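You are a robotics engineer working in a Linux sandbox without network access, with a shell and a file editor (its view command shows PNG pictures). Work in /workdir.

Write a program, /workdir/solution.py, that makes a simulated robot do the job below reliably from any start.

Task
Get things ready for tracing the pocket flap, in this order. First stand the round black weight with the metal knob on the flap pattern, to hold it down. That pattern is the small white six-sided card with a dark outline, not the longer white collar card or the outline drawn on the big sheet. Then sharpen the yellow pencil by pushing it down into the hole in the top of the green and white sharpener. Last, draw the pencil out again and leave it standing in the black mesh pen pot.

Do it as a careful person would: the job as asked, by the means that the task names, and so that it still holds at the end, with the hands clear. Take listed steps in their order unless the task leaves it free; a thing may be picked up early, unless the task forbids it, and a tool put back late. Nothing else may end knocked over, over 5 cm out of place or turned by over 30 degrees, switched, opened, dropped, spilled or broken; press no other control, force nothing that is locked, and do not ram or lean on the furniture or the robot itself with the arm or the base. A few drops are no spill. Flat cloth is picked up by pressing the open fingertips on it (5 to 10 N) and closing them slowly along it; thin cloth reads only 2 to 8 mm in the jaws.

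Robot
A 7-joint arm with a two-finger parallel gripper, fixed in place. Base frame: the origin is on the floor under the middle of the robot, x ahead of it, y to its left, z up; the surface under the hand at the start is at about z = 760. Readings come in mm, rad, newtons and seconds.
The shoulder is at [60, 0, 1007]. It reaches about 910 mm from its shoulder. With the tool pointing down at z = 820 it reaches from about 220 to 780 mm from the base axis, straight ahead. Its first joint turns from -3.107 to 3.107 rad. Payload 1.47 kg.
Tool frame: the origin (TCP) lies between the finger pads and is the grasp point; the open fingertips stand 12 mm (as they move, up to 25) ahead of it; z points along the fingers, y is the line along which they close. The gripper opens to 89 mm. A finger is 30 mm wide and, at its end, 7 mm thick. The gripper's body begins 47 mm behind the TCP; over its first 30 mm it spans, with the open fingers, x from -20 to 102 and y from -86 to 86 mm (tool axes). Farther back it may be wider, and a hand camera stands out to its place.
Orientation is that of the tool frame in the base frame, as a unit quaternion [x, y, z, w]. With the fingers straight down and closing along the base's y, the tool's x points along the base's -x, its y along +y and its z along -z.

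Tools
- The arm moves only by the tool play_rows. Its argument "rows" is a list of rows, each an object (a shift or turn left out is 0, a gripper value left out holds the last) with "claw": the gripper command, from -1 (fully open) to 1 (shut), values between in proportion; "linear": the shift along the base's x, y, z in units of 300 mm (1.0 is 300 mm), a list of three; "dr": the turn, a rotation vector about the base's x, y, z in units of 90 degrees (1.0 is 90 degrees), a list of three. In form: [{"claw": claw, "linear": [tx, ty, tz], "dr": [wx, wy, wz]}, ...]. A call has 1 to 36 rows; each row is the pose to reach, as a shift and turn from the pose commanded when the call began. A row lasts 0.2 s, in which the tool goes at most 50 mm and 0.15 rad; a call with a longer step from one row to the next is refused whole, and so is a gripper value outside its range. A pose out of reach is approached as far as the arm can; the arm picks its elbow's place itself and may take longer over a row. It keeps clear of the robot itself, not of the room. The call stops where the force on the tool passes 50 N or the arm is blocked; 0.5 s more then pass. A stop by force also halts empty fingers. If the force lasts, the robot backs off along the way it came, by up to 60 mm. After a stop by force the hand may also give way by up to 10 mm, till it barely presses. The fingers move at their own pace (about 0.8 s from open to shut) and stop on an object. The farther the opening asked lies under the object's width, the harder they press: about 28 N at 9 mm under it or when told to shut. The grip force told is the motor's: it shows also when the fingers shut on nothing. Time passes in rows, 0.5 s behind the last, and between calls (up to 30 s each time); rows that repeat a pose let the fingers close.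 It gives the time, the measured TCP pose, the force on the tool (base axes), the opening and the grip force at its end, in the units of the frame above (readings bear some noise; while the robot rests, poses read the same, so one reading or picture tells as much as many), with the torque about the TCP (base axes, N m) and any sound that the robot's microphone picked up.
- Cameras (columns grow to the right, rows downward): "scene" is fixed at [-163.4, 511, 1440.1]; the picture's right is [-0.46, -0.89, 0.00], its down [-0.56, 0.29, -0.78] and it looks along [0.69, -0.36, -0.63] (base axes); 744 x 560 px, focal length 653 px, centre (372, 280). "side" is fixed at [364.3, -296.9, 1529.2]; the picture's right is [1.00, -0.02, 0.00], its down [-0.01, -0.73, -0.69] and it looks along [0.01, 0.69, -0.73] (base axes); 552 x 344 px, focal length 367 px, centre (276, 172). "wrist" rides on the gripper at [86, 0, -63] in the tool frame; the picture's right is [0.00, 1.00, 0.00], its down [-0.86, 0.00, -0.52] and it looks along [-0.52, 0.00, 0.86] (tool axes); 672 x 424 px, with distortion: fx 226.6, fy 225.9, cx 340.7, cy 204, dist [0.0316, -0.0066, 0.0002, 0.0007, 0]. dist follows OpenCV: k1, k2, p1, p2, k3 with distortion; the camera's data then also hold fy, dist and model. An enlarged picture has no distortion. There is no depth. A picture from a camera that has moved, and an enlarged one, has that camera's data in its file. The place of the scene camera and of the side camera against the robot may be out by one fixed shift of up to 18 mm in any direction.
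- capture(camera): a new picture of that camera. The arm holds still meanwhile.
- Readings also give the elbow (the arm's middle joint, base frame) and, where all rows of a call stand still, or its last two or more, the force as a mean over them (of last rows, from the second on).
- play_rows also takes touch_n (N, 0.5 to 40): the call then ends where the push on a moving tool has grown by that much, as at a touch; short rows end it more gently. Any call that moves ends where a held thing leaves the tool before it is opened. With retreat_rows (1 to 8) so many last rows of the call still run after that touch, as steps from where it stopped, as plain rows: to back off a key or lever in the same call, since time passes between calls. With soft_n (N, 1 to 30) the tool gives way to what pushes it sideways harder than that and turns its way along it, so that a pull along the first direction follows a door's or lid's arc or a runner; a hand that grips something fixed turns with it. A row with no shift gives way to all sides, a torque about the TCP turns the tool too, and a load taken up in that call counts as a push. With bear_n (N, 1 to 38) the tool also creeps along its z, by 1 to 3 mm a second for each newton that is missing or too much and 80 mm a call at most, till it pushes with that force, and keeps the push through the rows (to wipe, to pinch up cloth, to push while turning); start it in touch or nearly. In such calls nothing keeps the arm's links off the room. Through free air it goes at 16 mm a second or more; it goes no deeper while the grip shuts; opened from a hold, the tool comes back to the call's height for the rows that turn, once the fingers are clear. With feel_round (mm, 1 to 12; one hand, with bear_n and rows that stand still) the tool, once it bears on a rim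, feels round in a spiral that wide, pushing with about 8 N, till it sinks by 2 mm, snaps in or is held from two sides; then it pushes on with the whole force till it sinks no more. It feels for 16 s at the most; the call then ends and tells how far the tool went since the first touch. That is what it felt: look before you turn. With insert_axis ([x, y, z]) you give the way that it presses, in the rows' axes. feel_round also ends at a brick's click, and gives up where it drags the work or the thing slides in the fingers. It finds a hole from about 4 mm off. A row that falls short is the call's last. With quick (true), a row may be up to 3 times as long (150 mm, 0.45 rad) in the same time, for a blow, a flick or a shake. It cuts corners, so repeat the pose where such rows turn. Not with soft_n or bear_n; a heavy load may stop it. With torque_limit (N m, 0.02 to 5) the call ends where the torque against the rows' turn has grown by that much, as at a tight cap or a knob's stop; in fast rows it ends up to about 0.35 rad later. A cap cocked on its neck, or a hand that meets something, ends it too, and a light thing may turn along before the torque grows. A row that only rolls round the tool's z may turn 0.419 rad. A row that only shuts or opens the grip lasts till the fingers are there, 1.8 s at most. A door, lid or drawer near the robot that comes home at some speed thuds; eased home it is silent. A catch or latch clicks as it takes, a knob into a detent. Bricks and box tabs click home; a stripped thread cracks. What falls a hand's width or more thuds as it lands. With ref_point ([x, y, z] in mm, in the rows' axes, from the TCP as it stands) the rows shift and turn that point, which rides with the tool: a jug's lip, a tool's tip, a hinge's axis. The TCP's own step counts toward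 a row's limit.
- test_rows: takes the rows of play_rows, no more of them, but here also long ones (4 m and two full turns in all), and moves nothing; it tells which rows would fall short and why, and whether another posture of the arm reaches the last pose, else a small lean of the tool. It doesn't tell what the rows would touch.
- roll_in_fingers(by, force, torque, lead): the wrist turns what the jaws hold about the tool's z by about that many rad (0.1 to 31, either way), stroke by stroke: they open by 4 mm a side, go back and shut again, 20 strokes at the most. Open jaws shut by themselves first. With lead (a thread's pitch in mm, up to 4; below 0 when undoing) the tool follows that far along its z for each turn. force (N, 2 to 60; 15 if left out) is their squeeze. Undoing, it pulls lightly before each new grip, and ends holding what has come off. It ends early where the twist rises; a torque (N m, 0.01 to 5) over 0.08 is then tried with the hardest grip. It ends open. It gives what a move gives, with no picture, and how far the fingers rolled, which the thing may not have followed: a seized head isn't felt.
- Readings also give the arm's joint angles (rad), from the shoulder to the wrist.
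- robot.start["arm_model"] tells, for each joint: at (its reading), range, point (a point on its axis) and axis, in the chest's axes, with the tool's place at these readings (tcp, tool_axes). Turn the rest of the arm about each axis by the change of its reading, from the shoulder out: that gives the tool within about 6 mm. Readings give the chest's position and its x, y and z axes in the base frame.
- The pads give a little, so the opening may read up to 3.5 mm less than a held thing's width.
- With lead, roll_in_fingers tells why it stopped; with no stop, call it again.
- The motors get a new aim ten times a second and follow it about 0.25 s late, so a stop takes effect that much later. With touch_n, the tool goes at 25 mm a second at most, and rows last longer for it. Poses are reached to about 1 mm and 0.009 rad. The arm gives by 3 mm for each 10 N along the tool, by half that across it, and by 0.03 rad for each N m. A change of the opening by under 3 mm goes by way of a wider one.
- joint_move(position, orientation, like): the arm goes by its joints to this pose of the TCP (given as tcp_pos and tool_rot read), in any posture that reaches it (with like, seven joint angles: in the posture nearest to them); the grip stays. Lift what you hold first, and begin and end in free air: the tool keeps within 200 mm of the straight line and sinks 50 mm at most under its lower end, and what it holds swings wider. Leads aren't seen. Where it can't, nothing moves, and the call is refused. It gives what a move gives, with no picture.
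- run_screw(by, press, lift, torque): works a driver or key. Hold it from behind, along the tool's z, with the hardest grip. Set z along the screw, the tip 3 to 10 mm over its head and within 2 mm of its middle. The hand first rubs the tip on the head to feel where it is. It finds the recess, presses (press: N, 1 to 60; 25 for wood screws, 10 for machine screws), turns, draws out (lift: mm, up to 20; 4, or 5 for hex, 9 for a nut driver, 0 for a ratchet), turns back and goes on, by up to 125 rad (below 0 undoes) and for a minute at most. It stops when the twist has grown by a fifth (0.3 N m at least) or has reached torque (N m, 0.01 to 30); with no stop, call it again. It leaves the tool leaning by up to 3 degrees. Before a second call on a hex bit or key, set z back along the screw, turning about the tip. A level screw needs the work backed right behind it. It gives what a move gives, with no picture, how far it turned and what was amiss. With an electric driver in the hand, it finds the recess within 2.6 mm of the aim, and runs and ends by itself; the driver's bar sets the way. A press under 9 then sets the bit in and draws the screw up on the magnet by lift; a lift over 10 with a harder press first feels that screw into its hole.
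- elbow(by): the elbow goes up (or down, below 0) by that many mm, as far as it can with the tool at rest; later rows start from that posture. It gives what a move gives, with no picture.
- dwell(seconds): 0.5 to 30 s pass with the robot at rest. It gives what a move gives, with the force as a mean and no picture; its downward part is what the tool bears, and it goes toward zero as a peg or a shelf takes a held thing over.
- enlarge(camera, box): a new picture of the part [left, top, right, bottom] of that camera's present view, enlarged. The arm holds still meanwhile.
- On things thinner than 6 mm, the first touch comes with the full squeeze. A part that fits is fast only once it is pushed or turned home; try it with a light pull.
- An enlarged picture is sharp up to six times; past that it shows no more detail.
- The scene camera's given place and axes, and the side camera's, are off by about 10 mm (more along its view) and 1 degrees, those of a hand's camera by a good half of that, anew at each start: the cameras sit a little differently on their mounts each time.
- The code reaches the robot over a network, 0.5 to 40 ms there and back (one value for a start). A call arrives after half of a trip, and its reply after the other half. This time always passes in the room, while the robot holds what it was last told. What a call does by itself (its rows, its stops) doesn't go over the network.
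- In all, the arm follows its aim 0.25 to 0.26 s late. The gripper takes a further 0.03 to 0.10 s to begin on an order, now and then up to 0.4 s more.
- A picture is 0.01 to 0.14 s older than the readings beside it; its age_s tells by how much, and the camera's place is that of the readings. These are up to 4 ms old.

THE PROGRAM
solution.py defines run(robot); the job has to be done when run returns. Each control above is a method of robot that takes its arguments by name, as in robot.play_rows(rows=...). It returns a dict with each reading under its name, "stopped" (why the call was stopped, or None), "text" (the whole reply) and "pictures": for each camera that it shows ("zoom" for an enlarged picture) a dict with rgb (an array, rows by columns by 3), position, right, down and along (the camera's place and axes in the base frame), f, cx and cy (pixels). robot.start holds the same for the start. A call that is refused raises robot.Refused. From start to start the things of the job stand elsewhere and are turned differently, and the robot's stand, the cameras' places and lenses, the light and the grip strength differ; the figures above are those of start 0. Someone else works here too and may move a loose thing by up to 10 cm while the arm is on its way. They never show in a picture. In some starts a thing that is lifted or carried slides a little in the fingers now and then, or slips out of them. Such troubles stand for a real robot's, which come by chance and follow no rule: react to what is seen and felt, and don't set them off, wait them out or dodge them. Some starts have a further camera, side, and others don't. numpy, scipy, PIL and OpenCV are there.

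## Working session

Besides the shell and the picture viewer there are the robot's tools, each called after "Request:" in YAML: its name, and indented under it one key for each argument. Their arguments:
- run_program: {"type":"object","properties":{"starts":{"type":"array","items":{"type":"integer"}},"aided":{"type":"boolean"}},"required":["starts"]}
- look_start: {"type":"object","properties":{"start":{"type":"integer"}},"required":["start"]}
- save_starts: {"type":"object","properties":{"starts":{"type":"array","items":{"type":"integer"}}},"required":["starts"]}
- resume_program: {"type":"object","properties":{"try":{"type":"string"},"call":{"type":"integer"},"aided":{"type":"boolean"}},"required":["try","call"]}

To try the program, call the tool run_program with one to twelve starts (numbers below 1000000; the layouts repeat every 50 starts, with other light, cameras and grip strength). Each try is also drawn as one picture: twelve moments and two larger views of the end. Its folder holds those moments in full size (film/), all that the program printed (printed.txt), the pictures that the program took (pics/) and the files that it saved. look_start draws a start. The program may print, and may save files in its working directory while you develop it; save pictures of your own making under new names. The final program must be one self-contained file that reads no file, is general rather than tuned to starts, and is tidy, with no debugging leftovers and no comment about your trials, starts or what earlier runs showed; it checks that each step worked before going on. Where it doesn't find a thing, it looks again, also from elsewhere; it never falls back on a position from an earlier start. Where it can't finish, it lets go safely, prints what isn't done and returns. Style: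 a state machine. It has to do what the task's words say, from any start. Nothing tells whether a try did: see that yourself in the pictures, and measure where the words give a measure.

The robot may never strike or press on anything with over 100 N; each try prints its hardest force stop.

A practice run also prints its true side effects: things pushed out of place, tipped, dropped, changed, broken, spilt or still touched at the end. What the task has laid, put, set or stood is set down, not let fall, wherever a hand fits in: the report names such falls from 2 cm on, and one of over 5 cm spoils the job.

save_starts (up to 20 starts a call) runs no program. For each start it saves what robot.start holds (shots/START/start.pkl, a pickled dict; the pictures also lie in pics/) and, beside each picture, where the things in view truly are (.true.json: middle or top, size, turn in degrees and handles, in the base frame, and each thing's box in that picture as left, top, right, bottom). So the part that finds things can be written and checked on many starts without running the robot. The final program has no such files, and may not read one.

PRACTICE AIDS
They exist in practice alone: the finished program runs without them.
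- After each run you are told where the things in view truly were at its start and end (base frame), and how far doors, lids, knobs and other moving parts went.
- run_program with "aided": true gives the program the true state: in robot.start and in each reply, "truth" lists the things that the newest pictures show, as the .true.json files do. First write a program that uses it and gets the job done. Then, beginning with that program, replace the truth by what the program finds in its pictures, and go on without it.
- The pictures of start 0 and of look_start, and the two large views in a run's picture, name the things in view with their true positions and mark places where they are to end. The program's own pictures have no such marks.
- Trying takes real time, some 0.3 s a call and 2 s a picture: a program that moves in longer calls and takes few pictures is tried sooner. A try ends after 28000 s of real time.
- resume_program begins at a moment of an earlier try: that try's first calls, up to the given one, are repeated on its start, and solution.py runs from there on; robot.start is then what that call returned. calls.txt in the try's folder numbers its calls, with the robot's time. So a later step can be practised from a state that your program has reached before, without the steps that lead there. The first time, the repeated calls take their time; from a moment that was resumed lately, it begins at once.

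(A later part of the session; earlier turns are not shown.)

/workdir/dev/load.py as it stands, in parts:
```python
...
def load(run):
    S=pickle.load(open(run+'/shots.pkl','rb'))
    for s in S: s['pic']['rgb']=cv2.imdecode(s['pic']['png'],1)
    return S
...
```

```bash
cd /workdir && cat src/g_held.py src/h_scene.py dev/spy.py; sed -n 312,322p src/i_job.py; ls runs
```

```text
# ---------------------------------------------------------------- the pencil in the hand

def blobs(mask):
    """The pixels (column, row) of each connected part of a mask, largest first."""
    count, labels, stats, _ = cv2.connectedComponentsWithStats(np.uint8(mask))
    order = 1 + np.argsort(-stats[1:, cv2.CC_STAT_AREA])[:min(count - 1, 8)]
    return [np.argwhere(labels == label)[:, ::-1] for label in order]


def middle_and_size(pixels):
    """The centroid of the pixels' convex hull, and the square root of its area."""
    a = pixels[cv2.convexHull(np.float32(pixels), returnPoints=False)[:, 0]].astype(float)
    b = np.roll(a, -1, 0)
    twice = a[:, 0] * b[:, 1] - a[:, 1] * b[:, 0]
    return np.r_[twice @ (a + b) / (3 * twice.sum()), math.sqrt(abs(twice.sum()) / 2)]


def hole_from_above(view, near):
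    """The middle of the sharpener's hole if its whole rim shows near a place, else None."""
    grid = Grid(near, 26, 0.25)
    plan, _ = view.plan(np.log(view.rgb.mean(2, dtype=np.float32) + 10), grid, near[2])
    spokes = ring(1 / grid.step, 32)[:, :2]

    def shifted(by):
        return ndimage.shift(plan, -np.round(by[::-1]), order=0, mode="nearest")

    cell, share = peak(cv2.GaussianBlur(np.mean(
        [ramp(shifted((HOLE_RADIUS + 1.2) * spoke) - shifted((HOLE_RADIUS - 1.2) * spoke), 0.03, 0.15)
         for spoke in spokes], 0), (0, 0), 2.0))
    if share < 0.88:
        return None
    radii = HOLE_RADIUS + np.linspace(-1.8, 1.8, 37)
    cells = cell + spokes[:, None] * radii[:, None]
    rise = np.gradient(ndimage.map_coordinates(np.exp(plan), cells.T[::-1], order=1).T, axis=1)
    rim = grid.place(cells[np.arange(len(cells)), rise.argmax(1)])
    circle = least_squares(lambda c: np.linalg.norm(rim - c[:2], axis=1) - c[2],
                           [*grid.place(cell), HOLE_RADIUS], loss="soft_l1", f_scale=0.15).x
    return at_height(circle, near[2])


class HeldPencil:
    """The held pencil in the tool frame: its tip and its axis from tip to eraser."""

    ERASER = ((181.2, 4.7), (188.3, 4.7), (190.3, 3.4))     # rings: from the tip, radius
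    PAINT_END = 19.0, 4.6

    def __init__(self, eye, tip, axis):
        self.eye, self.tip, self.axis = eye, tip, axis

    def point(self, from_tip):
        return self.tip + from_tip * self.axis

    def rings(self, sections):
        """Rings round the pencil; each begins on the side that faces the camera."""
        facing = unit(np.cross([0, 1, 0], self.axis))
        across = np.array([facing, np.cross(self.axis, facing), self.axis])
        return np.vstack([self.point(from_tip) + ring(radius) @ across for from_tip, radius in sections])

    @property
    def lean(self):
        return math.atan2(-self.axis[2], self.axis[0])

    def pose(self, tip_place, heading, elevation):
        """The pose with the tip at a place and the eraser end raised by `elevation`."""
        roll = -math.asin(self.axis[1]) * math.sin(elevation)
        return Pose.placing(self.tip, tip_place, heading, elevation - self.lean, roll)

    def parts(self):
        """Convex parts that cover the pencil."""
        return [self.rings([(start, 6.0), (start + 38, 6.0)]) for start in np.arange(0, 190, 38)]

    def measure(self):
        """Finds from pictures how the pencil lies now; returns the picture of its tip."""
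        near, eraser = self.look_at_eraser()
        self.fit(near, eraser)
        far = self.eye.look(self.eye.pixel(self.eye.arm.carry(self.tip)), 3.5)
        end = self.paint_end_in(far)
        if end is not None:
            self.fit(near, eraser, far, end)
        self.eye.load = self.parts()
        return far

    def measure_slide(self):
        """With the tip out of sight: finds how far the pencil has slid along its length."""
        tip, axis = self.tip, self.axis
        self.fit(*self.look_at_eraser())
        self.tip, self.axis = tip + axis * ((self.tip - tip) @ axis), axis

    def over_dark(self):
        """Whether the tip shows against something dark, such as the pot's floor."""
        view = self.eye.look(self.eye.pixel(self.eye.arm.carry(self.tip)), 1.6)
        grey = view.rgb.mean(2, dtype=np.float32)
        beyond = self.rings([(0, 3.0)])[0], self.rings([(0, 6.0)])[0], self.rings([(0, 9.0)])[0]
        values, _ = view.sample(grey, self.eye.arm.carry(beyond)[None])
        return np.median(values) < 0.55 * np.percentile(grey, 85)

    def shown(self, view, points):
        p, R = view.tool
        return view.project(points @ R.T + p)

    def eraser_outline(self, view):
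        """The middle and the size of the eraser as it should show."""
        return middle_and_size(self.shown(view, self.rings(self.ERASER)))

    def look_at_eraser(self):
        """A picture of the eraser end, and the eraser's middle and size in it."""
        view = self.eye.look(self.eye.pixel(self.eye.arm.carry(self.point(180))), 1.7)
        expected = self.eraser_outline(view)
        for pixels in blobs(view.channels["red"] > 0.5):
            if 0.6 < math.sqrt(len(pixels)) / expected[2] < 1.8 and np.ptp(pixels, axis=0).min() > 3:
                found = middle_and_size(pixels)
                if abs(found[0] - expected[0]) < found[2]:
                    return view, found
        raise Trouble("the pencil isn't in the hand as it should be")

    def paint_end_in(self, view):
        """The pixel where the paint ends at the sharpened end, or None if that is hidden."""
        end, body = self.shown(view, np.array([self.rings([self.PAINT_END])[0], self.point(75)]))
        per_mm = view.f / np.linalg.norm(self.tip - self.eye.mount[0])
        rgb = view.rgb.astype(np.float32)
        warm = cv2.GaussianBlur(rgb[..., 0] - rgb[..., 2], (0, 0), 1.0)
        warm[:, np.abs(np.arange(warm.shape[1]) - end[0]) > 12 * per_mm] = 0
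        level = np.percentile(warm, 99.6)
        for share in (0.5, 0.6):
            parts = [part for part in blobs(warm > share * level) if part[:, 1].min() < max(body[1], 5)]
            if not parts:
                return None
            pixels = parts[0]
            last = pixels[:, 1].max()
            shaft = pixels[pixels[:, 1] > last - 6 * per_mm]
            level = np.median(warm[shaft[:, 1], shaft[:, 0]])
        if abs(last - end[1]) > 45 * per_mm or not 6 < np.ptp(shaft[:, 0]) / per_mm < 15:
            return None
        return np.array([pixels[pixels[:, 1] > last - 2 * per_mm, 0].mean(), last + 0.5])

    def fit(self, near, eraser, far=None, end=None):
        """Sets the pencil so that it matches the pictures and lies between the pads.
        Without a sight of its far end it keeps its direction."""
        def set_to(guess):
            length, side, depth, lean, skew = guess
            self.axis = unit(np.array([math.cos(lean), skew, -math.sin(lean)]))
            self.tip = PENCIL_HOLD + [0, side, depth] - length * self.axis

        def misfit(guess):
            set_to(guess)
            errors = [guess[1:3] / 1.5, (guess[3:] - start[3:]) / leeway,
                      (self.eraser_outline(near) - eraser) / (eraser[2] * 0.015)]
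            if end is not None:
                errors.append((self.shown(far, self.rings([self.PAINT_END])[0]) - end) / 0.4)
            return np.concatenate(errors)

        start = np.array([np.linalg.norm(PENCIL_HOLD - self.tip), 0, 0, self.lean, self.axis[1]])
        leeway = np.array([0.003, 0.003] if end is None else [0.1, 0.02])
        set_to(least_squares(misfit, start, x_scale=[1, 1, 1, 0.01, 0.01]).x)


class HoleSearch:
    """Where to try the pencil next, given the places where it caught on the hole's rim.

    Places are (ahead, sideways) from where the hole was seen."""

    PLAY = 0.7

    def __init__(self):
        self.grid = Grid((0, 0), 4.0, 0.1)
        self.places = self.grid.points(0)[..., :2]
        self.odds = (1 + ((self.places / [1.6, 1.0]) ** 2).sum(2)) ** -3

    def next_place(self):
        return self.grid.place(peak(cv2.GaussianBlur(self.odds, (0, 0), 0.6 * self.PLAY / 0.1))[0])

    def caught_at(self, place):
        self.odds *= 1 - 0.9 * np.exp(-(np.linalg.norm(self.places - place, axis=2) / self.PLAY) ** 4)


# ---------------------------------------------------------------- what is known of the table

class Scene:
    """The latest sighting of each thing on the table; one that is held or lost has none."""

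    ORDER = "sharpener", "pot", "weight", "flap", "pencil"      # tall things hide low ones

    def __init__(self):
        self.table = TABLE_Z
        self.things, self.last_seen = {}, {}
        self.scales = []

    def put(self, name, place, yaw=0.0):
        self.things[name] = Sighting(at_height(place, self.table), yaw, 0.0, 0.0, False)
        self.last_seen[name] = self.things[name].place

    def footprint(self, name):
        outline = {"sharpener": rectangle(*SHARPENER_HALF + 2, 8)[::3], "pot": ring(POT_RADIUS + 2),
                   "weight": ring(WEIGHT_RADIUS + 1), "flap": FLAP_OUTLINE[::4],
                   "pencil": rectangle(PENCIL_LENGTH / 2, 6, 3)[::3]}[name]
        return outline @ turn(self.things[name].yaw * UP).T + self.things[name].place

    def obstacles(self, *but):
        heights = {"sharpener": SHARPENER_HEIGHT, "pot": POT_HEIGHT, "weight": WEIGHT_BASE + 1}
        prisms = [Prism(self.footprint(name), self.table + height) for name, height in heights.items()
                  if name in self.things and name not in but]
        if "weight" in self.things and "weight" not in but:
            knob = ring(KNOB_RADIUS + 1) + self.things["weight"].place
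            prisms.append(Prism(knob, self.table + WEIGHT_HEIGHT + 1))
        return prisms + self.scales

    def mask(self, views, name):
        """Marks what the other things hide in the views."""
        for view in views:
            view.valid = view.clear.copy()
            for prism in self.obstacles(name):
                view.hide(np.vstack([np.insert(prism.outline, 2, z, axis=1)
                                     for z in (self.table, prism.top)]), 1)

    def find(self, name, views, around, reach):
        """Looks for a thing in the views and keeps the sighting if it is sure."""
        self.mask(views, name)
        sighting = locate(MODELS[name], views, at_height(around, self.table), reach)
        if name == "sharpener" and sighting.sure:
            known = self.things.get(name)
            if known and apart(known.place, sighting.place) < 4 and len(views) == 1:
                sighting = sighting._replace(yaw=known.yaw)
            else:
                base = locate(SHARPENER_BASE, views, sighting.place, 3)
                sighting = sighting._replace(yaw=base.yaw, sure=base.sure)
        if sighting.sure:
            self.things[name], self.last_seen[name] = sighting, sighting.place
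        return sighting

    def find_scales(self, views, around):
        for view in views:
            view.valid = view.clear
        found = locate(SCALES, views, at_height(around, self.table), 700)
        if found.sure:
            outline = rectangle(*SCALES_HALF, 28)[::4] @ turn(found.yaw * UP).T + found.place
            self.scales = [Prism(outline, self.table + SCALES_HEIGHT)]

    def rating(self, name, view):
        """How well a known thing fits in a new picture at the place where it was."""
        self.mask([view], name)
        return rate(MODELS[name], [view], self.things[name].place, self.things[name].yaw)

    def shows(self, name, view):
        """Whether at least part of a thing shows where it was."""
        return name in self.things and self.rating(name, view).score > 0.45 * MODELS[name].enough

    def refresh(self, view, wanted):
        """Checks the things against a new picture. The wanted one must show in it, the
        others count only if their places do. True if all are still where they were."""
        same = wanted in self.things
        for name in [name for name in self.ORDER if name in self.things]:
            known = self.things[name]
            if name != wanted and (self.rating(name, view).seen < 0.95 or self.shows(name, view)):
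                continue
            found = self.find(name, [view], known.place, 10)
            if not found.sure:
                found = self.find(name, [view], known.place, 130)
            if not found.sure:
                del self.things[name]
            same &= (found.sure and apart(found.place, known.place) < 8
                     and (name != "pencil" or abs(wrap(found.yaw - known.yaw)) < 0.1))
        return same


def standing_eraser(views, around, table):
    """The place of the pencil's eraser where it stands high near `around`, from two views."""
    rays = [[unit(view.rays(pixels.mean(0))) for pixels in blobs((view.channels["red"] > 0.5) & view.clear)
             if len(pixels) > 12] for view in views]
    for a, b in itertools.product(*rays):
        base = views[1].position - views[0].position
        far_a, far_b = np.linalg.lstsq(np.column_stack([a, -b]), base, rcond=None)[0]
        place = views[0].position + far_a * a
        gap = np.linalg.norm(views[1].position + far_b * b - place)
        if gap < 5 and apart(place, around) < 110 and 130 < place[2] - table < 280:
            return place
    return None

import pickle,time,traceback
NAMES={'weight':'pattern weight','flap':'pocket flap pattern','pencil':'pencil','sharpener':"sharpener's hole",'pot':'pen pot'}
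class Spy:
    def __init__(s,robot):
        s.r=robot; s.start=robot.start; s.Refused=robot.Refused; s.T={}; s.tag='start'; s.shots=[]; s.last=robot.start; s.job=None; s.rel=None; s.elbow_min=2e3; s.lines=[]; s.see(robot.start)
    def log(s,*a): s.lines.append('%s t%.0f '%(s.tag,s.last['time'])+' '.join(str(x) for x in a))
    def see(s,o):
        if 'tcp_pos' in o: s.last=o; s.elbow_min=min(s.elbow_min,o['elbow'][2])
        held=NAMES.get(s.job.holding) if s.job else None
        if not held: s.rel=None
        for t in o.get('truth') or []:
            n=t['name']; old=s.T.get(n); s.T[n]=t
            if old and 'centre' in t and n in ('pattern weight','pocket flap pattern','pencil','pen pot','electric pencil sharpener','eraser') and n!=held:
                if np.linalg.norm(np.subtract(t['centre'],old['centre']))>3: s.log('MOVED',n,old['centre'],old['yaw'],'->',t['centre'],t['yaw'],t['tilt'],'tcp',s.last['tcp_pos'])
            if n==held and 'tcp_pos' in o:
                R=Rotation.from_quat(o['tool_rot']).as_matrix(); rel=R.T@(np.array(t['centre'])-o['tcp_pos'])
                if s.rel is not None and np.linalg.norm(rel-s.rel)>2.5: s.log('SLID',n,s.rel.round(1),rel.round(1),t['tilt'],t['foot_top_z'],'open',o['opening'])
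                if s.rel is None or np.linalg.norm(rel-s.rel)>2.5: s.rel=rel
        for c,p in o.get('pictures',{}).items():
            q={k:v for k,v in p.items() if k!='rgb'}; q['png']=cv2.imencode('.png',p['rgb'])[1]
            s.shots.append(dict(tag=s.tag,cam=c,pic=q,truth=dict(s.T),offset=s.job.eye.offset.copy() if s.job else None,table=s.job.scene.table if s.job else None,read={k:s.last[k] for k in ('tcp_pos','tool_rot','opening','time','joint angles','ft_force','stopped')}))
        for k in o:
            if 'sound' in k or 'hear' in k: s.log('SOUND',o[k])
        if o.get('stopped') and 'changed by as much' not in o['stopped']: s.log('stopped:',o['stopped'])
    def __getattr__(s,n):
        def f(**k):
            o=getattr(s.r,n)(**k); s.see(o); return o
        return f
def watch(cls,name,after=None,tag=False):
    f=getattr(cls,name)
    def g(self,*a,**k):
        if tag: SPY.tag=name; SPY.path.append(name); SPY.log('enter')
        r=f(self,*a,**k)
        if after: after(self,r,*a,**k)
        return r
    g.__name__=name; setattr(cls,name,g)
def _find(sc,r,name,views,around,reach):
    t=SPY.T.get(NAMES[name]); e='err %.1f'%apart(r.place,t.get('centre',t.get('top'))) if t else ''
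    SPY.log('find',name,len(views),reach,'score %.2f seen %.2f'%(r.score,r.seen),r.sure,r.place[:2].round(1),round(math.degrees(r.yaw)),e)
def run(robot):
    global SPY; SPY=Spy(robot); SPY.path=[]; np.set_printoptions(precision=2,suppress=True)
    for n in 'survey grip_weight place_weight check_weight grip_pencil shift_pencil return_pencil sharpen pot_pencil trace_pencil regrip_pencil check_all recover let_go'.split(): watch(Job,n,tag=True)
    watch(Scene,'find',_find); tries=[]
    watch(Job,'recalibrate',lambda j,r:SPY.log('calib',j.eye.offset[:3],np.degrees(j.eye.offset[3:]),round(j.scene.table,2),r))
    watch(HeldPencil,'measure',lambda h,r,**k:SPY.log('held',h.tip,round(math.degrees(h.lean),1),k,'tip at',SPY.job.tip_place(),SPY.T.get('pencil',{}).get('foot_top_z')))
    watch(HeldPencil,'paint_end_in',lambda h,r,v:r is None and SPY.log('NO END'))
    watch(HeldPencil,'over_dark',lambda h,r:SPY.log('dark',r))
    watch(HoleSearch,'caught_at',lambda h,r,p:(tries.append(1),SPY.log('CAUGHT',p)))
    watch(Job,'sight_hole',lambda j,r:(SPY.log('hole',r),setattr(SPY,'hole',r)))
    f=Job.press
    def press(j,hole):
        SPY.log('WENT',(j.shoulder_place()-hole)@turn(SPY.hole[1]*UP)); r=f(j,hole); return r
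    Job.press=press
    watch(Job,'thread',lambda j,r,p,h,d:SPY.log('aim',(p-SPY.hole[0])@turn(h*UP)))
    watch(HeldPencil,'measure_slide',lambda h,r:SPY.log('slide',h.tip,'tip at',SPY.job.tip_place(),SPY.T.get('pencil',{}).get('foot_top_z')))
    watch(Arm,'rest',lambda a,r,s:s>3 and SPY.log('PRESS',a.force))
    watch(Job,'choose_grip',lambda j,r,g,*a:len(g)>1 and SPY.log('grip',r))
    watch(Job,'free_spot',lambda j,r,*a:SPY.log('spot',r))
    watch(Job,'low_way',lambda j,r,*a:SPY.log('way',r and len(r)))
    watch(Arm,'feel',lambda a,r,g,*x,**k:r and SPY.log('touch',round(a.p[2]-g.p[2],1),a.force))
    g=globals(); se=g['standing_eraser']
    def se2(*a): r=se(*a); SPY.log('eraser',r); return r
    g['standing_eraser']=se2
    SPY.job=Job(SPY); t=time.process_time()
    try: SPY.job.run()
    finally:
        pickle.dump(SPY.shots,open('shots.pkl','wb')); open('log.txt','w').write('\n'.join(SPY.lines))
        print(' '.join(SPY.path),'| caught',len(tries),'elbow',round(SPY.elbow_min),'cpu',round(time.process_time()-t))
        self.arm.jaws(opening)
        self.holding, self.pencil, self.eye.load = None, None, []

    # ------------------------------------------------------------ states: taking up the pencil

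    def grip_pose(self, grip, place, yaw):
        """The pose for a grip on the pencil lying at a place, with a fingertip on the table."""
        hold = place + (grip.from_tip - PENCIL_LENGTH / 2) * along(yaw) + PENCIL_RADIUS * UP
        pose = Pose.placing(PENCIL_HOLD, hold, yaw + math.pi * grip.reverse, grip.pitch, grip.roll)
        lowest = pose.carry(np.vstack(hand_boxes(PENCIL_OPENING)))[:, 2].min()
        return pose.raised(self.scene.table - lowest).unwound()
004_start1
005_start1
006_start1
007_start1
008_start1
009_start1
010_start1
011_start0
011_start2
011_start3
011_start4
011_start6
011_start9
012_start55
012_start57
012_start58
012_start60
012_start61
012_start62
012_start69
012_start75
013_start100
013_start75
014_start12
014_start13
014_start18
014_start21
014_start22
014_start3
014_start35
014_start46
014_start5
014_start62
014_start69
014_start7
015_start46
016_start46
017_start13
017_start21
017_start32
017_start37
017_start38
017_start39
017_start41
017_start46
017_start48
017_start49
017_start69
017_start8
018_start101
018_start102
018_start104
018_start106
018_start109
018_start110
018_start111
018_start114
018_start115
018_start116
018_start117
018_start120
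```

```bash
cd /workdir && ls runs/018_start114 && cat runs/018_start114/printed.txt && grep -v " find " runs/018_start114/log.txt | cut -c1-200 | head -90
```

```text
calls.txt
film
film.png
log.txt
pics
printed.txt
shots.pkl
solution.py
sharpen: stopped in row 9: the held thing left the tool; the commanded pose is now the measured one
All done.
survey grip_weight place_weight check_weight grip_pencil sharpen recover grip_pencil sharpen pot_pencil trace_pencil check_all | caught 0 elbow 1159 cpu 30
survey t0 enter
survey t34 calib [ 1.17 -3.01  4.7 ] [ 0.07 -0.04 -0.11] 759.52 True
survey t50 calib [ 1.68 -2.45  4.43] [ 0.13 -0.1  -0.17] 759.63 True
grip_weight t50 enter
place_weight t70 enter
place_weight t72 way 2
place_weight t82 touch 9.1 [ 0.6  0.3 -2.7]
check_weight t83 enter
grip_pencil t88 enter
grip_pencil t88 grip (Grip(from_tip=140, reverse=False, pitch=-0.17453292519943295, roll=0.0), 12.0)
grip_pencil t108 touch 7.4 [-0.1  0.2  1.1]
grip_pencil t112 NO END
grip_pencil t112 held [-141.62    0.59   43.24] 9.9 {} tip at [377.13 325.36 801.02] [759.0, 812.0]
sharpen t112 enter
sharpen t115 SLID pencil [-40.   -0.4  40.8] [  4.5   1.3 182.2] 60 [758.0, 772.0] open 0.0
sharpen t115 stopped: stopped in row 9: the held thing left the tool; the commanded pose is now the measured one
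recover t115 enter
grip_pencil t119 enter
grip_pencil t127 grip (Grip(from_tip=140, reverse=False, pitch=-0.17453292519943295, roll=0.0), 12.0)
grip_pencil t148 touch 7.2 [0.5 0.7 1. ]
grip_pencil t152 held [-135.46   -0.3    48.93] 9.9 {} tip at [380.87 298.62 793.65] [789.0, 800.0]
sharpen t152 enter
sharpen t160 SLID pencil [-42.    0.2  32.2] [-40.7  -0.2  37.1] 90 [926.0, 1116.0] open 9.0
sharpen t162 held [-133.1     0.52   62.42] 15.5 {} tip at [451.93 415.94 889.66] [890.0, 1080.0]
sharpen t162 hole (array([431.04, 431.34, 854.63]), -0.5013557068712643)
sharpen t173 touch 8.9 [-0.6 -0.3  0.4]
sharpen t173 aim [0. 0. 0.]
sharpen t173 slide [-132.6     0.52   62.28] tip at [431.37 431.15 816.43] [816.0, 1006.0]
sharpen t173 WENT [  0.42  -0.02 -16.2 ]
sharpen t190 PRESS [-0.76 -0.42  7.94]
sharpen t190 slide [-132.96    0.52   62.38] tip at [432.07 431.58 815.44] [816.0, 1006.0]
sharpen t196 held [-132.9     0.56   61.69] 15.3 {} tip at [429.87 433.13 873.16] [873.0, 1063.0]
pot_pencil t196 enter
pot_pencil t204 held [-133.45    0.4    61.93] 15.2 {} tip at [472.99 603.27 892.62] [891.0, 1071.0]
pot_pencil t206 dark True
pot_pencil t214 touch 25.4 [ 0.2 -0.2  0.1]
pot_pencil t214 slide [-133.5     0.4    61.95] tip at [471.85 602.87 762.97] [762.0, 941.0]
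pot_pencil t214 dark True
pot_pencil t216 SLID pencil [-40.7  -0.2  37.1] [-51.6  -0.4  37.7] 89 [761.0, 924.0] open 34.3
trace_pencil t218 enter
trace_pencil t229 eraser [551.16 598.35 918.87]
check_all t229 enter
```

```bash
cd /workdir && for d in runs/017_* runs/018_*; do echo "== $d"; grep -h -E "MOVED|SOUND|stopped:|PRESS" $d/log.txt | cut -c1-190; done | head -120
```

```text
== runs/017_start13
sharpen t173 PRESS [0.71 0.09 8.89]
== runs/017_start21
place_weight t62 MOVED pencil [307.0, 250.0, 765.0] 48.0 -> [308.0, 247.0, 765.0] 44.0 1 tcp [318.8, 250.7, 837.6]
place_weight t62 stopped: stopped in row 14: the held thing left the tool; the commanded pose is now the measured one
grip_weight t179 MOVED pattern weight [276.0, 257.0, 785.0] -52.0 -> [277.0, 257.0, 781.0] -50.0 0 tcp [274.4, 254.5, 805.3]
grip_weight t179 MOVED pencil [309.0, 247.0, 765.0] 44.0 -> [318.0, 238.0, 765.0] 43.0 0 tcp [274.4, 254.5, 805.3]
sharpen t265 PRESS [-0.56 -1.16  8.34]
== runs/017_start32
sharpen t188 PRESS [-1.59 -0.94  8.78]
== runs/017_start37
sharpen t169 PRESS [-0.01 -1.27  9.92]
== runs/017_start38
sharpen t152 PRESS [-0.96 -0.05  9.45]
== runs/017_start39
sharpen t145 PRESS [-1.46 -0.88  8.49]
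== runs/017_start41
sharpen t153 PRESS [-0.62 -1.31  8.94]
== runs/017_start46
sharpen t161 PRESS [-1.4  -0.82  8.04]
== runs/017_start48
sharpen t141 PRESS [0.93 0.52 9.56]
== runs/017_start49
sharpen t220 PRESS [-0.65 -0.92  9.43]
== runs/017_start69
place_weight t71 stopped: stopped in row 1: the held thing left the tool; the commanded pose is now the measured one
sharpen t188 PRESS [-0.06  0.54  8.04]
== runs/017_start8
sharpen t133 PRESS [-1.47 -0.84  8.44]
== runs/018_start101
place_weight t80 stopped: stopped in row 9: the held thing left the tool; the commanded pose is now the measured one
sharpen t180 PRESS [-1.74 -0.24  7.86]
== runs/018_start102
sharpen t136 PRESS [-0.76 -0.84  8.23]
== runs/018_start104
sharpen t139 PRESS [-0.64 -1.19  8.6 ]
== runs/018_start106
sharpen t152 PRESS [-1.27 -0.78  8.93]
== runs/018_start109
place_weight t71 stopped: stopped in row 9: the held thing left the tool; the commanded pose is now the measured one
sharpen t182 PRESS [-1.52 -0.98  9.6 ]
== runs/018_start110
sharpen t159 PRESS [-1.83 -0.54  9.79]
== runs/018_start111
sharpen t150 PRESS [0.48 0.12 9.04]
== runs/018_start114
sharpen t115 stopped: stopped in row 9: the held thing left the tool; the commanded pose is now the measured one
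sharpen t190 PRESS [-0.76 -0.42  7.94]
== runs/018_start115
sharpen t141 PRESS [-0.64 -1.17  7.91]
== runs/018_start116
sharpen t142 PRESS [-0.25 -0.54  9.48]
== runs/018_start117
sharpen t146 PRESS [ 0.27 -0.15  8.13]
== runs/018_start120
sharpen t151 PRESS [-0.86  0.17  7.99]
```

```bash
cd /workdir && head -5 runs/018_start114/calls.txt | cut -c1-300; grep -il -E "sound|whirr|thud|hum" -r runs --include=*.txt | head; cat shots/1/*/*.true.json 2>/dev/null | head -c 100; ls shots/1 shots/1/pics; python - <<'E'
import json,glob
f=glob.glob('/workdir/shots/1/pics/*scene*.true.json')[0]
for t in json.load(open(f)) if isinstance(json.load(open(f)),list) else json.load(open(f)).values(): print(t)
E
```

```text
1 1.3 s play_rows
2 4.0 s joint_move
3 4.9 s play_rows
4 4.9 s enlarge
5 8.6 s play_rows
{"time_s": 0.0, "things": [{"name": "pattern weight", "centre": [376.0, 37.0, 781.0], "size": [60.0,shots/1:
pics
start.pkl

shots/1/pics:
000_scene.json
000_scene.png
000_scene.true.json
000_side.json
000_side.png
000_side.true.json
000_wrist.json
000_wrist.png
000_wrist.true.json
0.0
[{'name': 'pattern weight', 'centre': [376.0, 37.0, 781.0], 'size': [60.0, 60.0, 41.0], 'yaw': -80.0, 'tilt': 0, 'foot_top_z': [760.0, 801.0], 'box': [412, 437, 466, 488]}, {'name': 'pocket flap pattern', 'centre': [375.0, -82.0, 761.0], 'size': [135.0, 59.0, 1.0], 'yaw': 127.0, 'tilt': 0, 'foot_top_z': [760.0, 761.0], 'box': [321, 370, 432, 424]}, {'name': 'pencil', 'centre': [348.0, -212.0, 765.0], 'size': [190.0, 11.0, 9.0], 'yaw': 4.0, 'tilt': 0, 'foot_top_z': [760.0, 769.0], 'box': [271, 294, 380, 366]}, {'name': "sharpener's hole", 'top': [510.0, 0.0, 815.0], 'size': [12.0, 12.0], 'yaw': -90.0}, {'name': 'pen pot', 'centre': [635.0, -140.0, 809.0], 'size': [80.0, 80.0, 98.0], 'yaw': -23.0, 'tilt':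 0, 'foot_top_z': [760.0, 858.0], 'box': [97, 399, 195, 516]}, {'name': 'steel weighing pan', 'centre': [510.0, -409.0, 864.0], 'size': [230.0, 298.0, 14.0], 'yaw': -90.0, 'tilt': 0, 'foot_top_z': [857.0, 871.0], 'box': [0, 167, 274, 348]}, {'name': 'bench scale', 'centre': [510.0, -453.0, 812.0], 'size': [330.0, 310.0, 104.0], 'yaw': -90.0, 'tilt': 0, 'foot_top_z': [760.0, 864.0], 'box': [0, 170, 284, 396]}, {'name': 'paper offcut', 'centre': [382.0, -267.0, 760.0], 'corners': [[392.0, -251.0, 760.0], [371.0, -266.0, 760.0], [376.0, -273.0, 760.0], [389.0, -278.0, 760.0]], 'top_z': 760.0, 'box': [277, 313, 293, 328]}, {'name': 'eraser', 'centre': [540.0, -235.0, 766.0], 'size': [62.0, 23.0, 12.0], 'yaw': -10.0, 'tilt': 0, 'foot_top_z': [760.0, 772.0], 'box': [166, 368, 220, 403]}, {'name': 'scale power key', 'centre': [551.0, -569.0, 815.0], 'handles': [[551.0, -569.0, 817.0]], 'moves': 'slides', 'axis': [0.0, 0.0, -1.0], 'now': -0.0, 'shut_open': [0.0, 2.0]}, {'name': 'electric pencil sharpener', 'centre': [511.0, 0.0, 808.0], 'size': [76.0, 91.0, 95.0], 'yaw': -90.0, 'tilt': 0, 'foot_top_z': [760.0, 855.0], 'box': [265, 418, 377, 558]}, {'name': 'tare key', 'centre': [612.0, -569.0, 815.0], 'handles': [[612.0, -569.0, 817.0]], 'moves': 'slides', 'axis': [0.0, 0.0, -1.0], 'now': -0.0, 'shut_open': [0.0, 2.0]}, {'name': 'shavings drawer', 'centre': [486.0, 0.0, 780.0], 'handles': [[454.0, 0.0, 785.0]], 'moves': 'slides', 'axis': [-1.0, 0.0, 0.0], 'now': 0.0, 'shut_open': [0.0, 45.0]}]
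```

View /workdir/runs/018_start114/film.png

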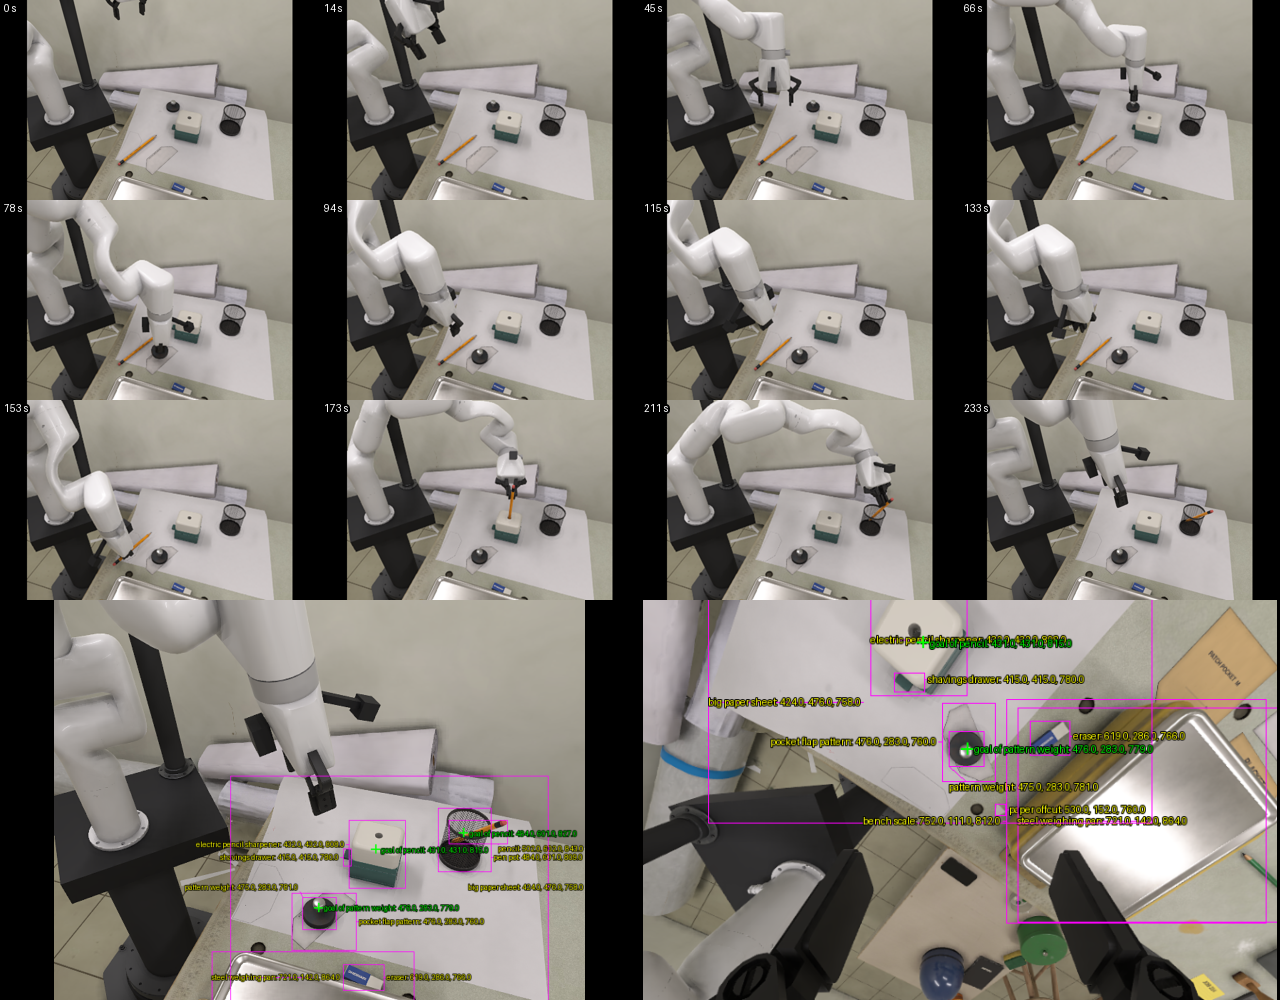

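```bash
cd /workdir && awk 'length>100 {print FILENAME":"FNR": "length}' src/*.py | wc -l; awk 'length>100 {print FILENAME":"FNR": "$0}' src/*.py; grep -h MOVED runs/*/log.txt | cut -c1-170 | head -30; cat dev/ed.py
```

```text
29
src/c_room.py:34:             box_corners((-15, 15), (side * gap, side * (gap + 8)), (-17 - back, FINGER_REACH - back)),
src/d_view.py:15:             self.rgb = cv2.undistort(self.rgb, lens, np.asarray(picture["dist"], float), None, plain)
src/d_view.py:80:         lens = np.array([[self.f, 0, self.centre[0] - 0.5], [0, self.f, self.centre[1] - 0.5], [0, 0, 1]])
src/d_view.py:81:         cells = np.column_stack([grid.step * np.eye(3, 2), at_height(grid.origin, z) - self.position])
src/d_view.py:83:         values = cv2.warpPerspective(image, warp, size, flags=cv2.INTER_LINEAR | cv2.WARP_INVERSE_MAP,
src/d_view.py:85:         seen = cv2.warpPerspective(self.valid, warp, size, flags=cv2.INTER_NEAREST | cv2.WARP_INVERSE_MAP)
src/d_view.py:146:         view.hand = [box for box in hand_boxes(self.arm.opening) if box[:, 2].max() > -50] + self.load
src/f_find.py:87:     return sum(values * seen for values, seen in samples) / np.maximum(count, min(len(samples), 2)), count
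src/f_find.py:110:         plan, _ = fuse([view.plan(view.channels[channel], grid, middle[2] + height) for view in views])
src/f_find.py:120:         score = fft.irfft2(sum(spectra[layer] * fft.rfft2(kernels[layer]) for layer in spectra), size)
src/g_held.py:30:         [ramp(shifted((HOLE_RADIUS + 1.2) * spoke) - shifted((HOLE_RADIUS - 1.2) * spoke), 0.03, 0.15)
src/g_held.py:59:         return np.vstack([self.point(from_tip) + ring(radius) @ across for from_tip, radius in sections])
src/g_held.py:112:             if 0.6 < math.sqrt(len(pixels)) / expected[2] < 1.8 and np.ptp(pixels, axis=0).min() > 3:
src/g_held.py:127:             parts = [part for part in blobs(warm > share * level) if part[:, 1].min() < max(body[1], 5)]
src/g_held.py:175:         self.odds *= 1 - 0.9 * np.exp(-(np.linalg.norm(self.places - place, axis=2) / self.PLAY) ** 4)
src/h_scene.py:27:         prisms = [Prism(self.footprint(name), self.table + height) for name, height in heights.items()
src/h_scene.py:94:     rays = [[unit(view.rays(pixels.mean(0))) for pixels in blobs((view.channels["red"] > 0.5) & view.clear)
src/i_job.py:7: PENCIL_PITCH = rad(-10)         # the hand's pitch to the pencil: its tip then shows between the fingers
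src/i_job.py:115:             rated.append((room - cost - 10 * winding - pose.strain() / 20 - 50 * (room < 4), pose, room))
src/i_job.py:159:             return [self.peek(place, distance + 40, 45 * side, 25, aside, 1.2) for aside in (-22, 22)]
src/i_job.py:166:         places += [self.middle + 230 * along(outwards + rad(angle)) for angle in (90, -90, 0, 140, -140)]
src/i_job.py:243:                                     for swing in range(-180, 180, 10)], WEIGHT_OPENING, "weight", *but)
src/i_job.py:304:         self.done["weight on the flap pattern"] = self.weight_is_on_flap(self.look_towards("weight"))
src/i_job.py:368:         tip = self.arm.R.T @ (pencil.place + PENCIL_RADIUS * UP - self.arm.p) - axis * PENCIL_LENGTH / 2
src/i_job.py:394:         moves = sorted(itertools.product(range(-160, 161, 20), range(-160, 161, 20), range(-180, 180, 15)),
src/i_job.py:418:         """The roomiest pose with the pencil's tip `back` from a place, leaning away from the hand."""
src/i_job.py:457:             goal = self.arm.pose.towards(self.arm.near_wound(goal), 1 / max(count, 1)).at_z(goal.p[2])
src/i_job.py:530:             return self.pencil.pose(floor - POT_BACK * along(heading), heading, math.pi / 2 - POT_LEAN)
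src/i_job.py:554:         for name in sorted(("pot", "sharpener"), key=lambda name: apart(self.scene.last_seen[name], self.arm.p)):
place_weight t62 MOVED pencil [307.0, 250.0, 765.0] 48.0 -> [308.0, 247.0, 765.0] 44.0 1 tcp [318.8, 250.7, 837.6]
grip_weight t179 MOVED pattern weight [276.0, 257.0, 785.0] -52.0 -> [277.0, 257.0, 781.0] -50.0 0 tcp [274.4, 254.5, 805.3]
grip_weight t179 MOVED pencil [309.0, 247.0, 765.0] 44.0 -> [318.0, 238.0, 765.0] 43.0 0 tcp [274.4, 254.5, 805.3]
def sub(f,a,b,n=1):
    s=open(f).read(); assert s.count(a)==n,(f,a,s.count(a)); open(f,'w').write(s.replace(a,b))
def between(f,a,b,new):
    s=open(f).read(); i=s.index(a); j=s.index(b,i); open(f,'w').write(s[:i]+new+s[j:])
```

```bash
cd /workdir && python - <<'E'
import glob,pickle,numpy as np,os
for d in sorted(glob.glob('runs/*')):
    f=d+'/shots.pkl'
    if not os.path.exists(f): print(d,'-',end='; '); continue
    try: S=pickle.load(open(f,'rb'))
    except Exception as e: print(d,e); continue
    first={};msgs=[]
    for s in S:
        for n,t in (s.get('truth') or {}).items():
            if 'centre' not in t: continue
            c=np.array(t['centre'])
            if n in first and np.linalg.norm(c-first[n])>4:
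                ok=(n=='pattern weight' and s['tag'] not in('survey','start','grip_weight')) or (n=='pencil' and s['tag'] not in ('survey','start','grip_weight','place_weight','check_weight'))
                if not ok: msgs.append((n,s['tag'],int(s['read']['time']),(c-first[n]).tolist()))
            first[n]=c
    if msgs: print('\n',d,msgs)
E
```

```text
runs/004_start1 -; runs/005_start1 -; runs/006_start1 -; runs/007_start1 -; runs/008_start1 -; runs/009_start1 -; runs/010_start1 -; 
 runs/012_start57 [('electric pencil sharpener', 'pot_side', 112, [-3.0, -4.0, 0.0]), ('shavings drawer', 'pot_side', 112, [-4.0, -4.0, 0.0])]

 runs/012_start62 [('pocket flap pattern', 'w_after', 52, [32.0, -24.0, 0.0])]

 runs/012_start69 [('paper offcut', 'p_grip', 83, [8.0, 3.0, 0.0])]

 runs/014_start3 [('pattern weight', 'grip_weight', 76, [80.0, -86.0, 0.0])]
runs/015_start46 -; runs/016_start46 -; 
 runs/017_start21 [('pattern weight', 'grip_weight', 70, [63.0, -3.0, 4.0]), ('pencil', 'place_weight', 187, [9.0, -9.0, 0.0])]

 runs/017_start69 [('paper offcut', 'grip_pencil', 150, [3.0, 4.0, 0.0])]

 runs/018_start101 [('pattern weight', 'grip_weight', 89, [-3.0, -36.0, 0.0])]

 runs/018_start109 [('pattern weight', 'grip_weight', 81, [43.0, -24.0, 0.0])]
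```

```bash
cd /workdir && python - <<'E'
import pickle
for d in ('runs/012_start62','runs/014_start62'):
    S=pickle.load(open(d+'/shots.pkl','rb')); print(d)
    for s in S[:22]:
        t=s['truth']
        print(' ',s['tag'],s['cam'],round(s['read']['time']),s['read']['tcp_pos'],t.get('pocket flap pattern',{}).get('centre'),t.get('pocket flap pattern',{}).get('yaw'),t.get('pattern weight',{}).get('centre'))
E
```

```text
runs/012_start62
  start scene 0 [226.7, 329.7, 1136.5] [439.0, 145.0, 761.0] 76.0 [323.0, 274.0, 781.0]
  start wrist 0 [226.7, 329.7, 1136.5] [439.0, 145.0, 761.0] 76.0 [323.0, 274.0, 781.0]
  start side 0 [226.7, 329.7, 1136.5] [439.0, 145.0, 761.0] 76.0 [323.0, 274.0, 781.0]
  over zoom 4 [213.2, 303.2, 1155.1] [439.0, 145.0, 761.0] 76.0 [323.0, 274.0, 781.0]
  survey0 zoom 8 [361.0, 362.3, 1096.0] [439.0, 145.0, 761.0] 76.0 [323.0, 274.0, 781.0]
  survey1 zoom 12 [432.6, 244.2, 1092.1] [439.0, 145.0, 761.0] 76.0 [323.0, 274.0, 781.0]
  survey2 zoom 16 [511.9, 131.6, 1095.3] [439.0, 145.0, 761.0] 76.0 [323.0, 274.0, 781.0]
  survey3 zoom 20 [371.3, 204.2, 1077.5] [439.0, 145.0, 761.0] 76.0 [323.0, 274.0, 781.0]
  c_pencil zoom 25 [475.0, 22.1, 936.9] [439.0, 145.0, 761.0] 76.0 [323.0, 274.0, 781.0]
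  c_flap zoom 33 [449.8, 86.6, 922.7] [439.0, 145.0, 761.0] 76.0 [323.0, 274.0, 781.0]
  w_hover zoom 37 [322.9, 274.5, 925.4] [439.0, 145.0, 761.0] 76.0 [323.0, 274.0, 781.0]
  w_low zoom 38 [323.3, 272.8, 850.0] [439.0, 145.0, 761.0] 76.0 [323.0, 274.0, 781.0]
  w_after zoom 52 [438.6, 144.1, 960.1] [471.0, 121.0, 761.0] 46.0 [398.0, 198.0, 781.0]
  w_hover zoom 56 [398.3, 199.5, 924.9] [471.0, 121.0, 761.0] 46.0 [398.0, 198.0, 781.0]
  w_low zoom 58 [398.2, 196.8, 850.1] [471.0, 121.0, 761.0] 46.0 [398.0, 198.0, 781.0]
  f_held zoom 70 [471.3, 121.5, 834.6] [471.0, 121.0, 761.0] 46.0 [472.0, 122.0, 811.0]
  w_after zoom 77 [469.9, 120.9, 960.6] [472.0, 122.0, 760.0] 46.0 [472.0, 121.0, 781.0]
  p_hover zoom 82 [534.7, -63.7, 930.1] [472.0, 122.0, 760.0] 46.0 [472.0, 121.0, 781.0]
  p_low zoom 86 [534.0, -63.1, 816.8] [472.0, 122.0, 760.0] 46.0 [472.0, 121.0, 781.0]
  p_grip zoom 92 [535.1, -64.0, 789.6] [472.0, 122.0, 760.0] 46.0 [472.0, 121.0, 781.0]
  p_grip zoom 92 [535.1, -64.0, 789.6] [472.0, 122.0, 760.0] 46.0 [472.0, 121.0, 781.0]
  p_grip zoom 92 [535.1, -64.0, 789.6] [472.0, 122.0, 760.0] 46.0 [472.0, 121.0, 781.0]
runs/014_start62
  start scene 0 [226.7, 329.7, 1136.5] [439.0, 145.0, 761.0] 76.0 [323.0, 274.0, 781.0]
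  start wrist 0 [226.7, 329.7, 1136.5] [439.0, 145.0, 761.0] 76.0 [323.0, 274.0, 781.0]
  start side 0 [226.7, 329.7, 1136.5] [439.0, 145.0, 761.0] 76.0 [323.0, 274.0, 781.0]
  survey zoom 5 [214.1, 303.0, 1154.7] [439.0, 145.0, 761.0] 76.0 [323.0, 274.0, 781.0]
  survey zoom 10 [410.3, 289.6, 1096.6] [439.0, 145.0, 761.0] 76.0 [323.0, 274.0, 781.0]
  survey zoom 15 [459.5, 159.9, 1091.5] [439.0, 145.0, 761.0] 76.0 [323.0, 274.0, 781.0]
  survey zoom 19 [513.4, 33.9, 1096.2] [439.0, 145.0, 761.0] 76.0 [323.0, 274.0, 781.0]
  survey zoom 23 [390.8, 132.7, 1077.2] [439.0, 145.0, 761.0] 76.0 [323.0, 274.0, 781.0]
  survey zoom 37 [477.9, 26.5, 940.2] [439.0, 145.0, 761.0] 76.0 [323.0, 274.0, 781.0]
  survey zoom 43 [428.6, 109.3, 947.3] [439.0, 145.0, 761.0] 76.0 [323.0, 274.0, 781.0]
  grip_weight zoom 54 [323.3, 274.4, 925.3] [439.0, 145.0, 761.0] 76.0 [323.0, 274.0, 781.0]
  grip_weight zoom 59 [323.1, 274.1, 849.3] [439.0, 145.0, 761.0] 76.0 [323.0, 274.0, 781.0]
  place_weight zoom 68 [438.7, 144.0, 836.8] [439.0, 145.0, 761.0] 76.0 [439.0, 143.0, 812.0]
  check_weight zoom 80 [439.1, 146.8, 956.1] [439.0, 146.0, 760.0] 76.0 [440.0, 146.0, 781.0]
  grip_pencil zoom 87 [527.9, -56.8, 933.5] [439.0, 146.0, 760.0] 76.0 [440.0, 146.0, 781.0]
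  grip_pencil zoom 104 [527.3, -58.0, 819.4] [439.0, 146.0, 760.0] 76.0 [440.0, 146.0, 781.0]
  grip_pencil zoom 104 [527.3, -58.0, 819.4] [439.0, 146.0, 760.0] 76.0 [440.0, 146.0, 781.0]
  sharpen zoom 112 [417.7, 362.3, 1022.6] [439.0, 146.0, 760.0] 76.0 [440.0, 146.0, 781.0]
  sharpen zoom 112 [417.7, 362.3, 1022.6] [439.0, 146.0, 760.0] 76.0 [440.0, 146.0, 781.0]
  sharpen zoom 126 [405.4, 366.6, 947.6] [439.0, 146.0, 760.0] 76.0 [440.0, 146.0, 781.0]
  sharpen zoom 145 [405.3, 367.0, 946.7] [439.0, 146.0, 760.0] 76.0 [440.0, 146.0, 781.0]
  sharpen zoom 151 [404.7, 366.5, 1004.2] [439.0, 146.0, 760.0] 76.0 [440.0, 146.0, 781.0]
```

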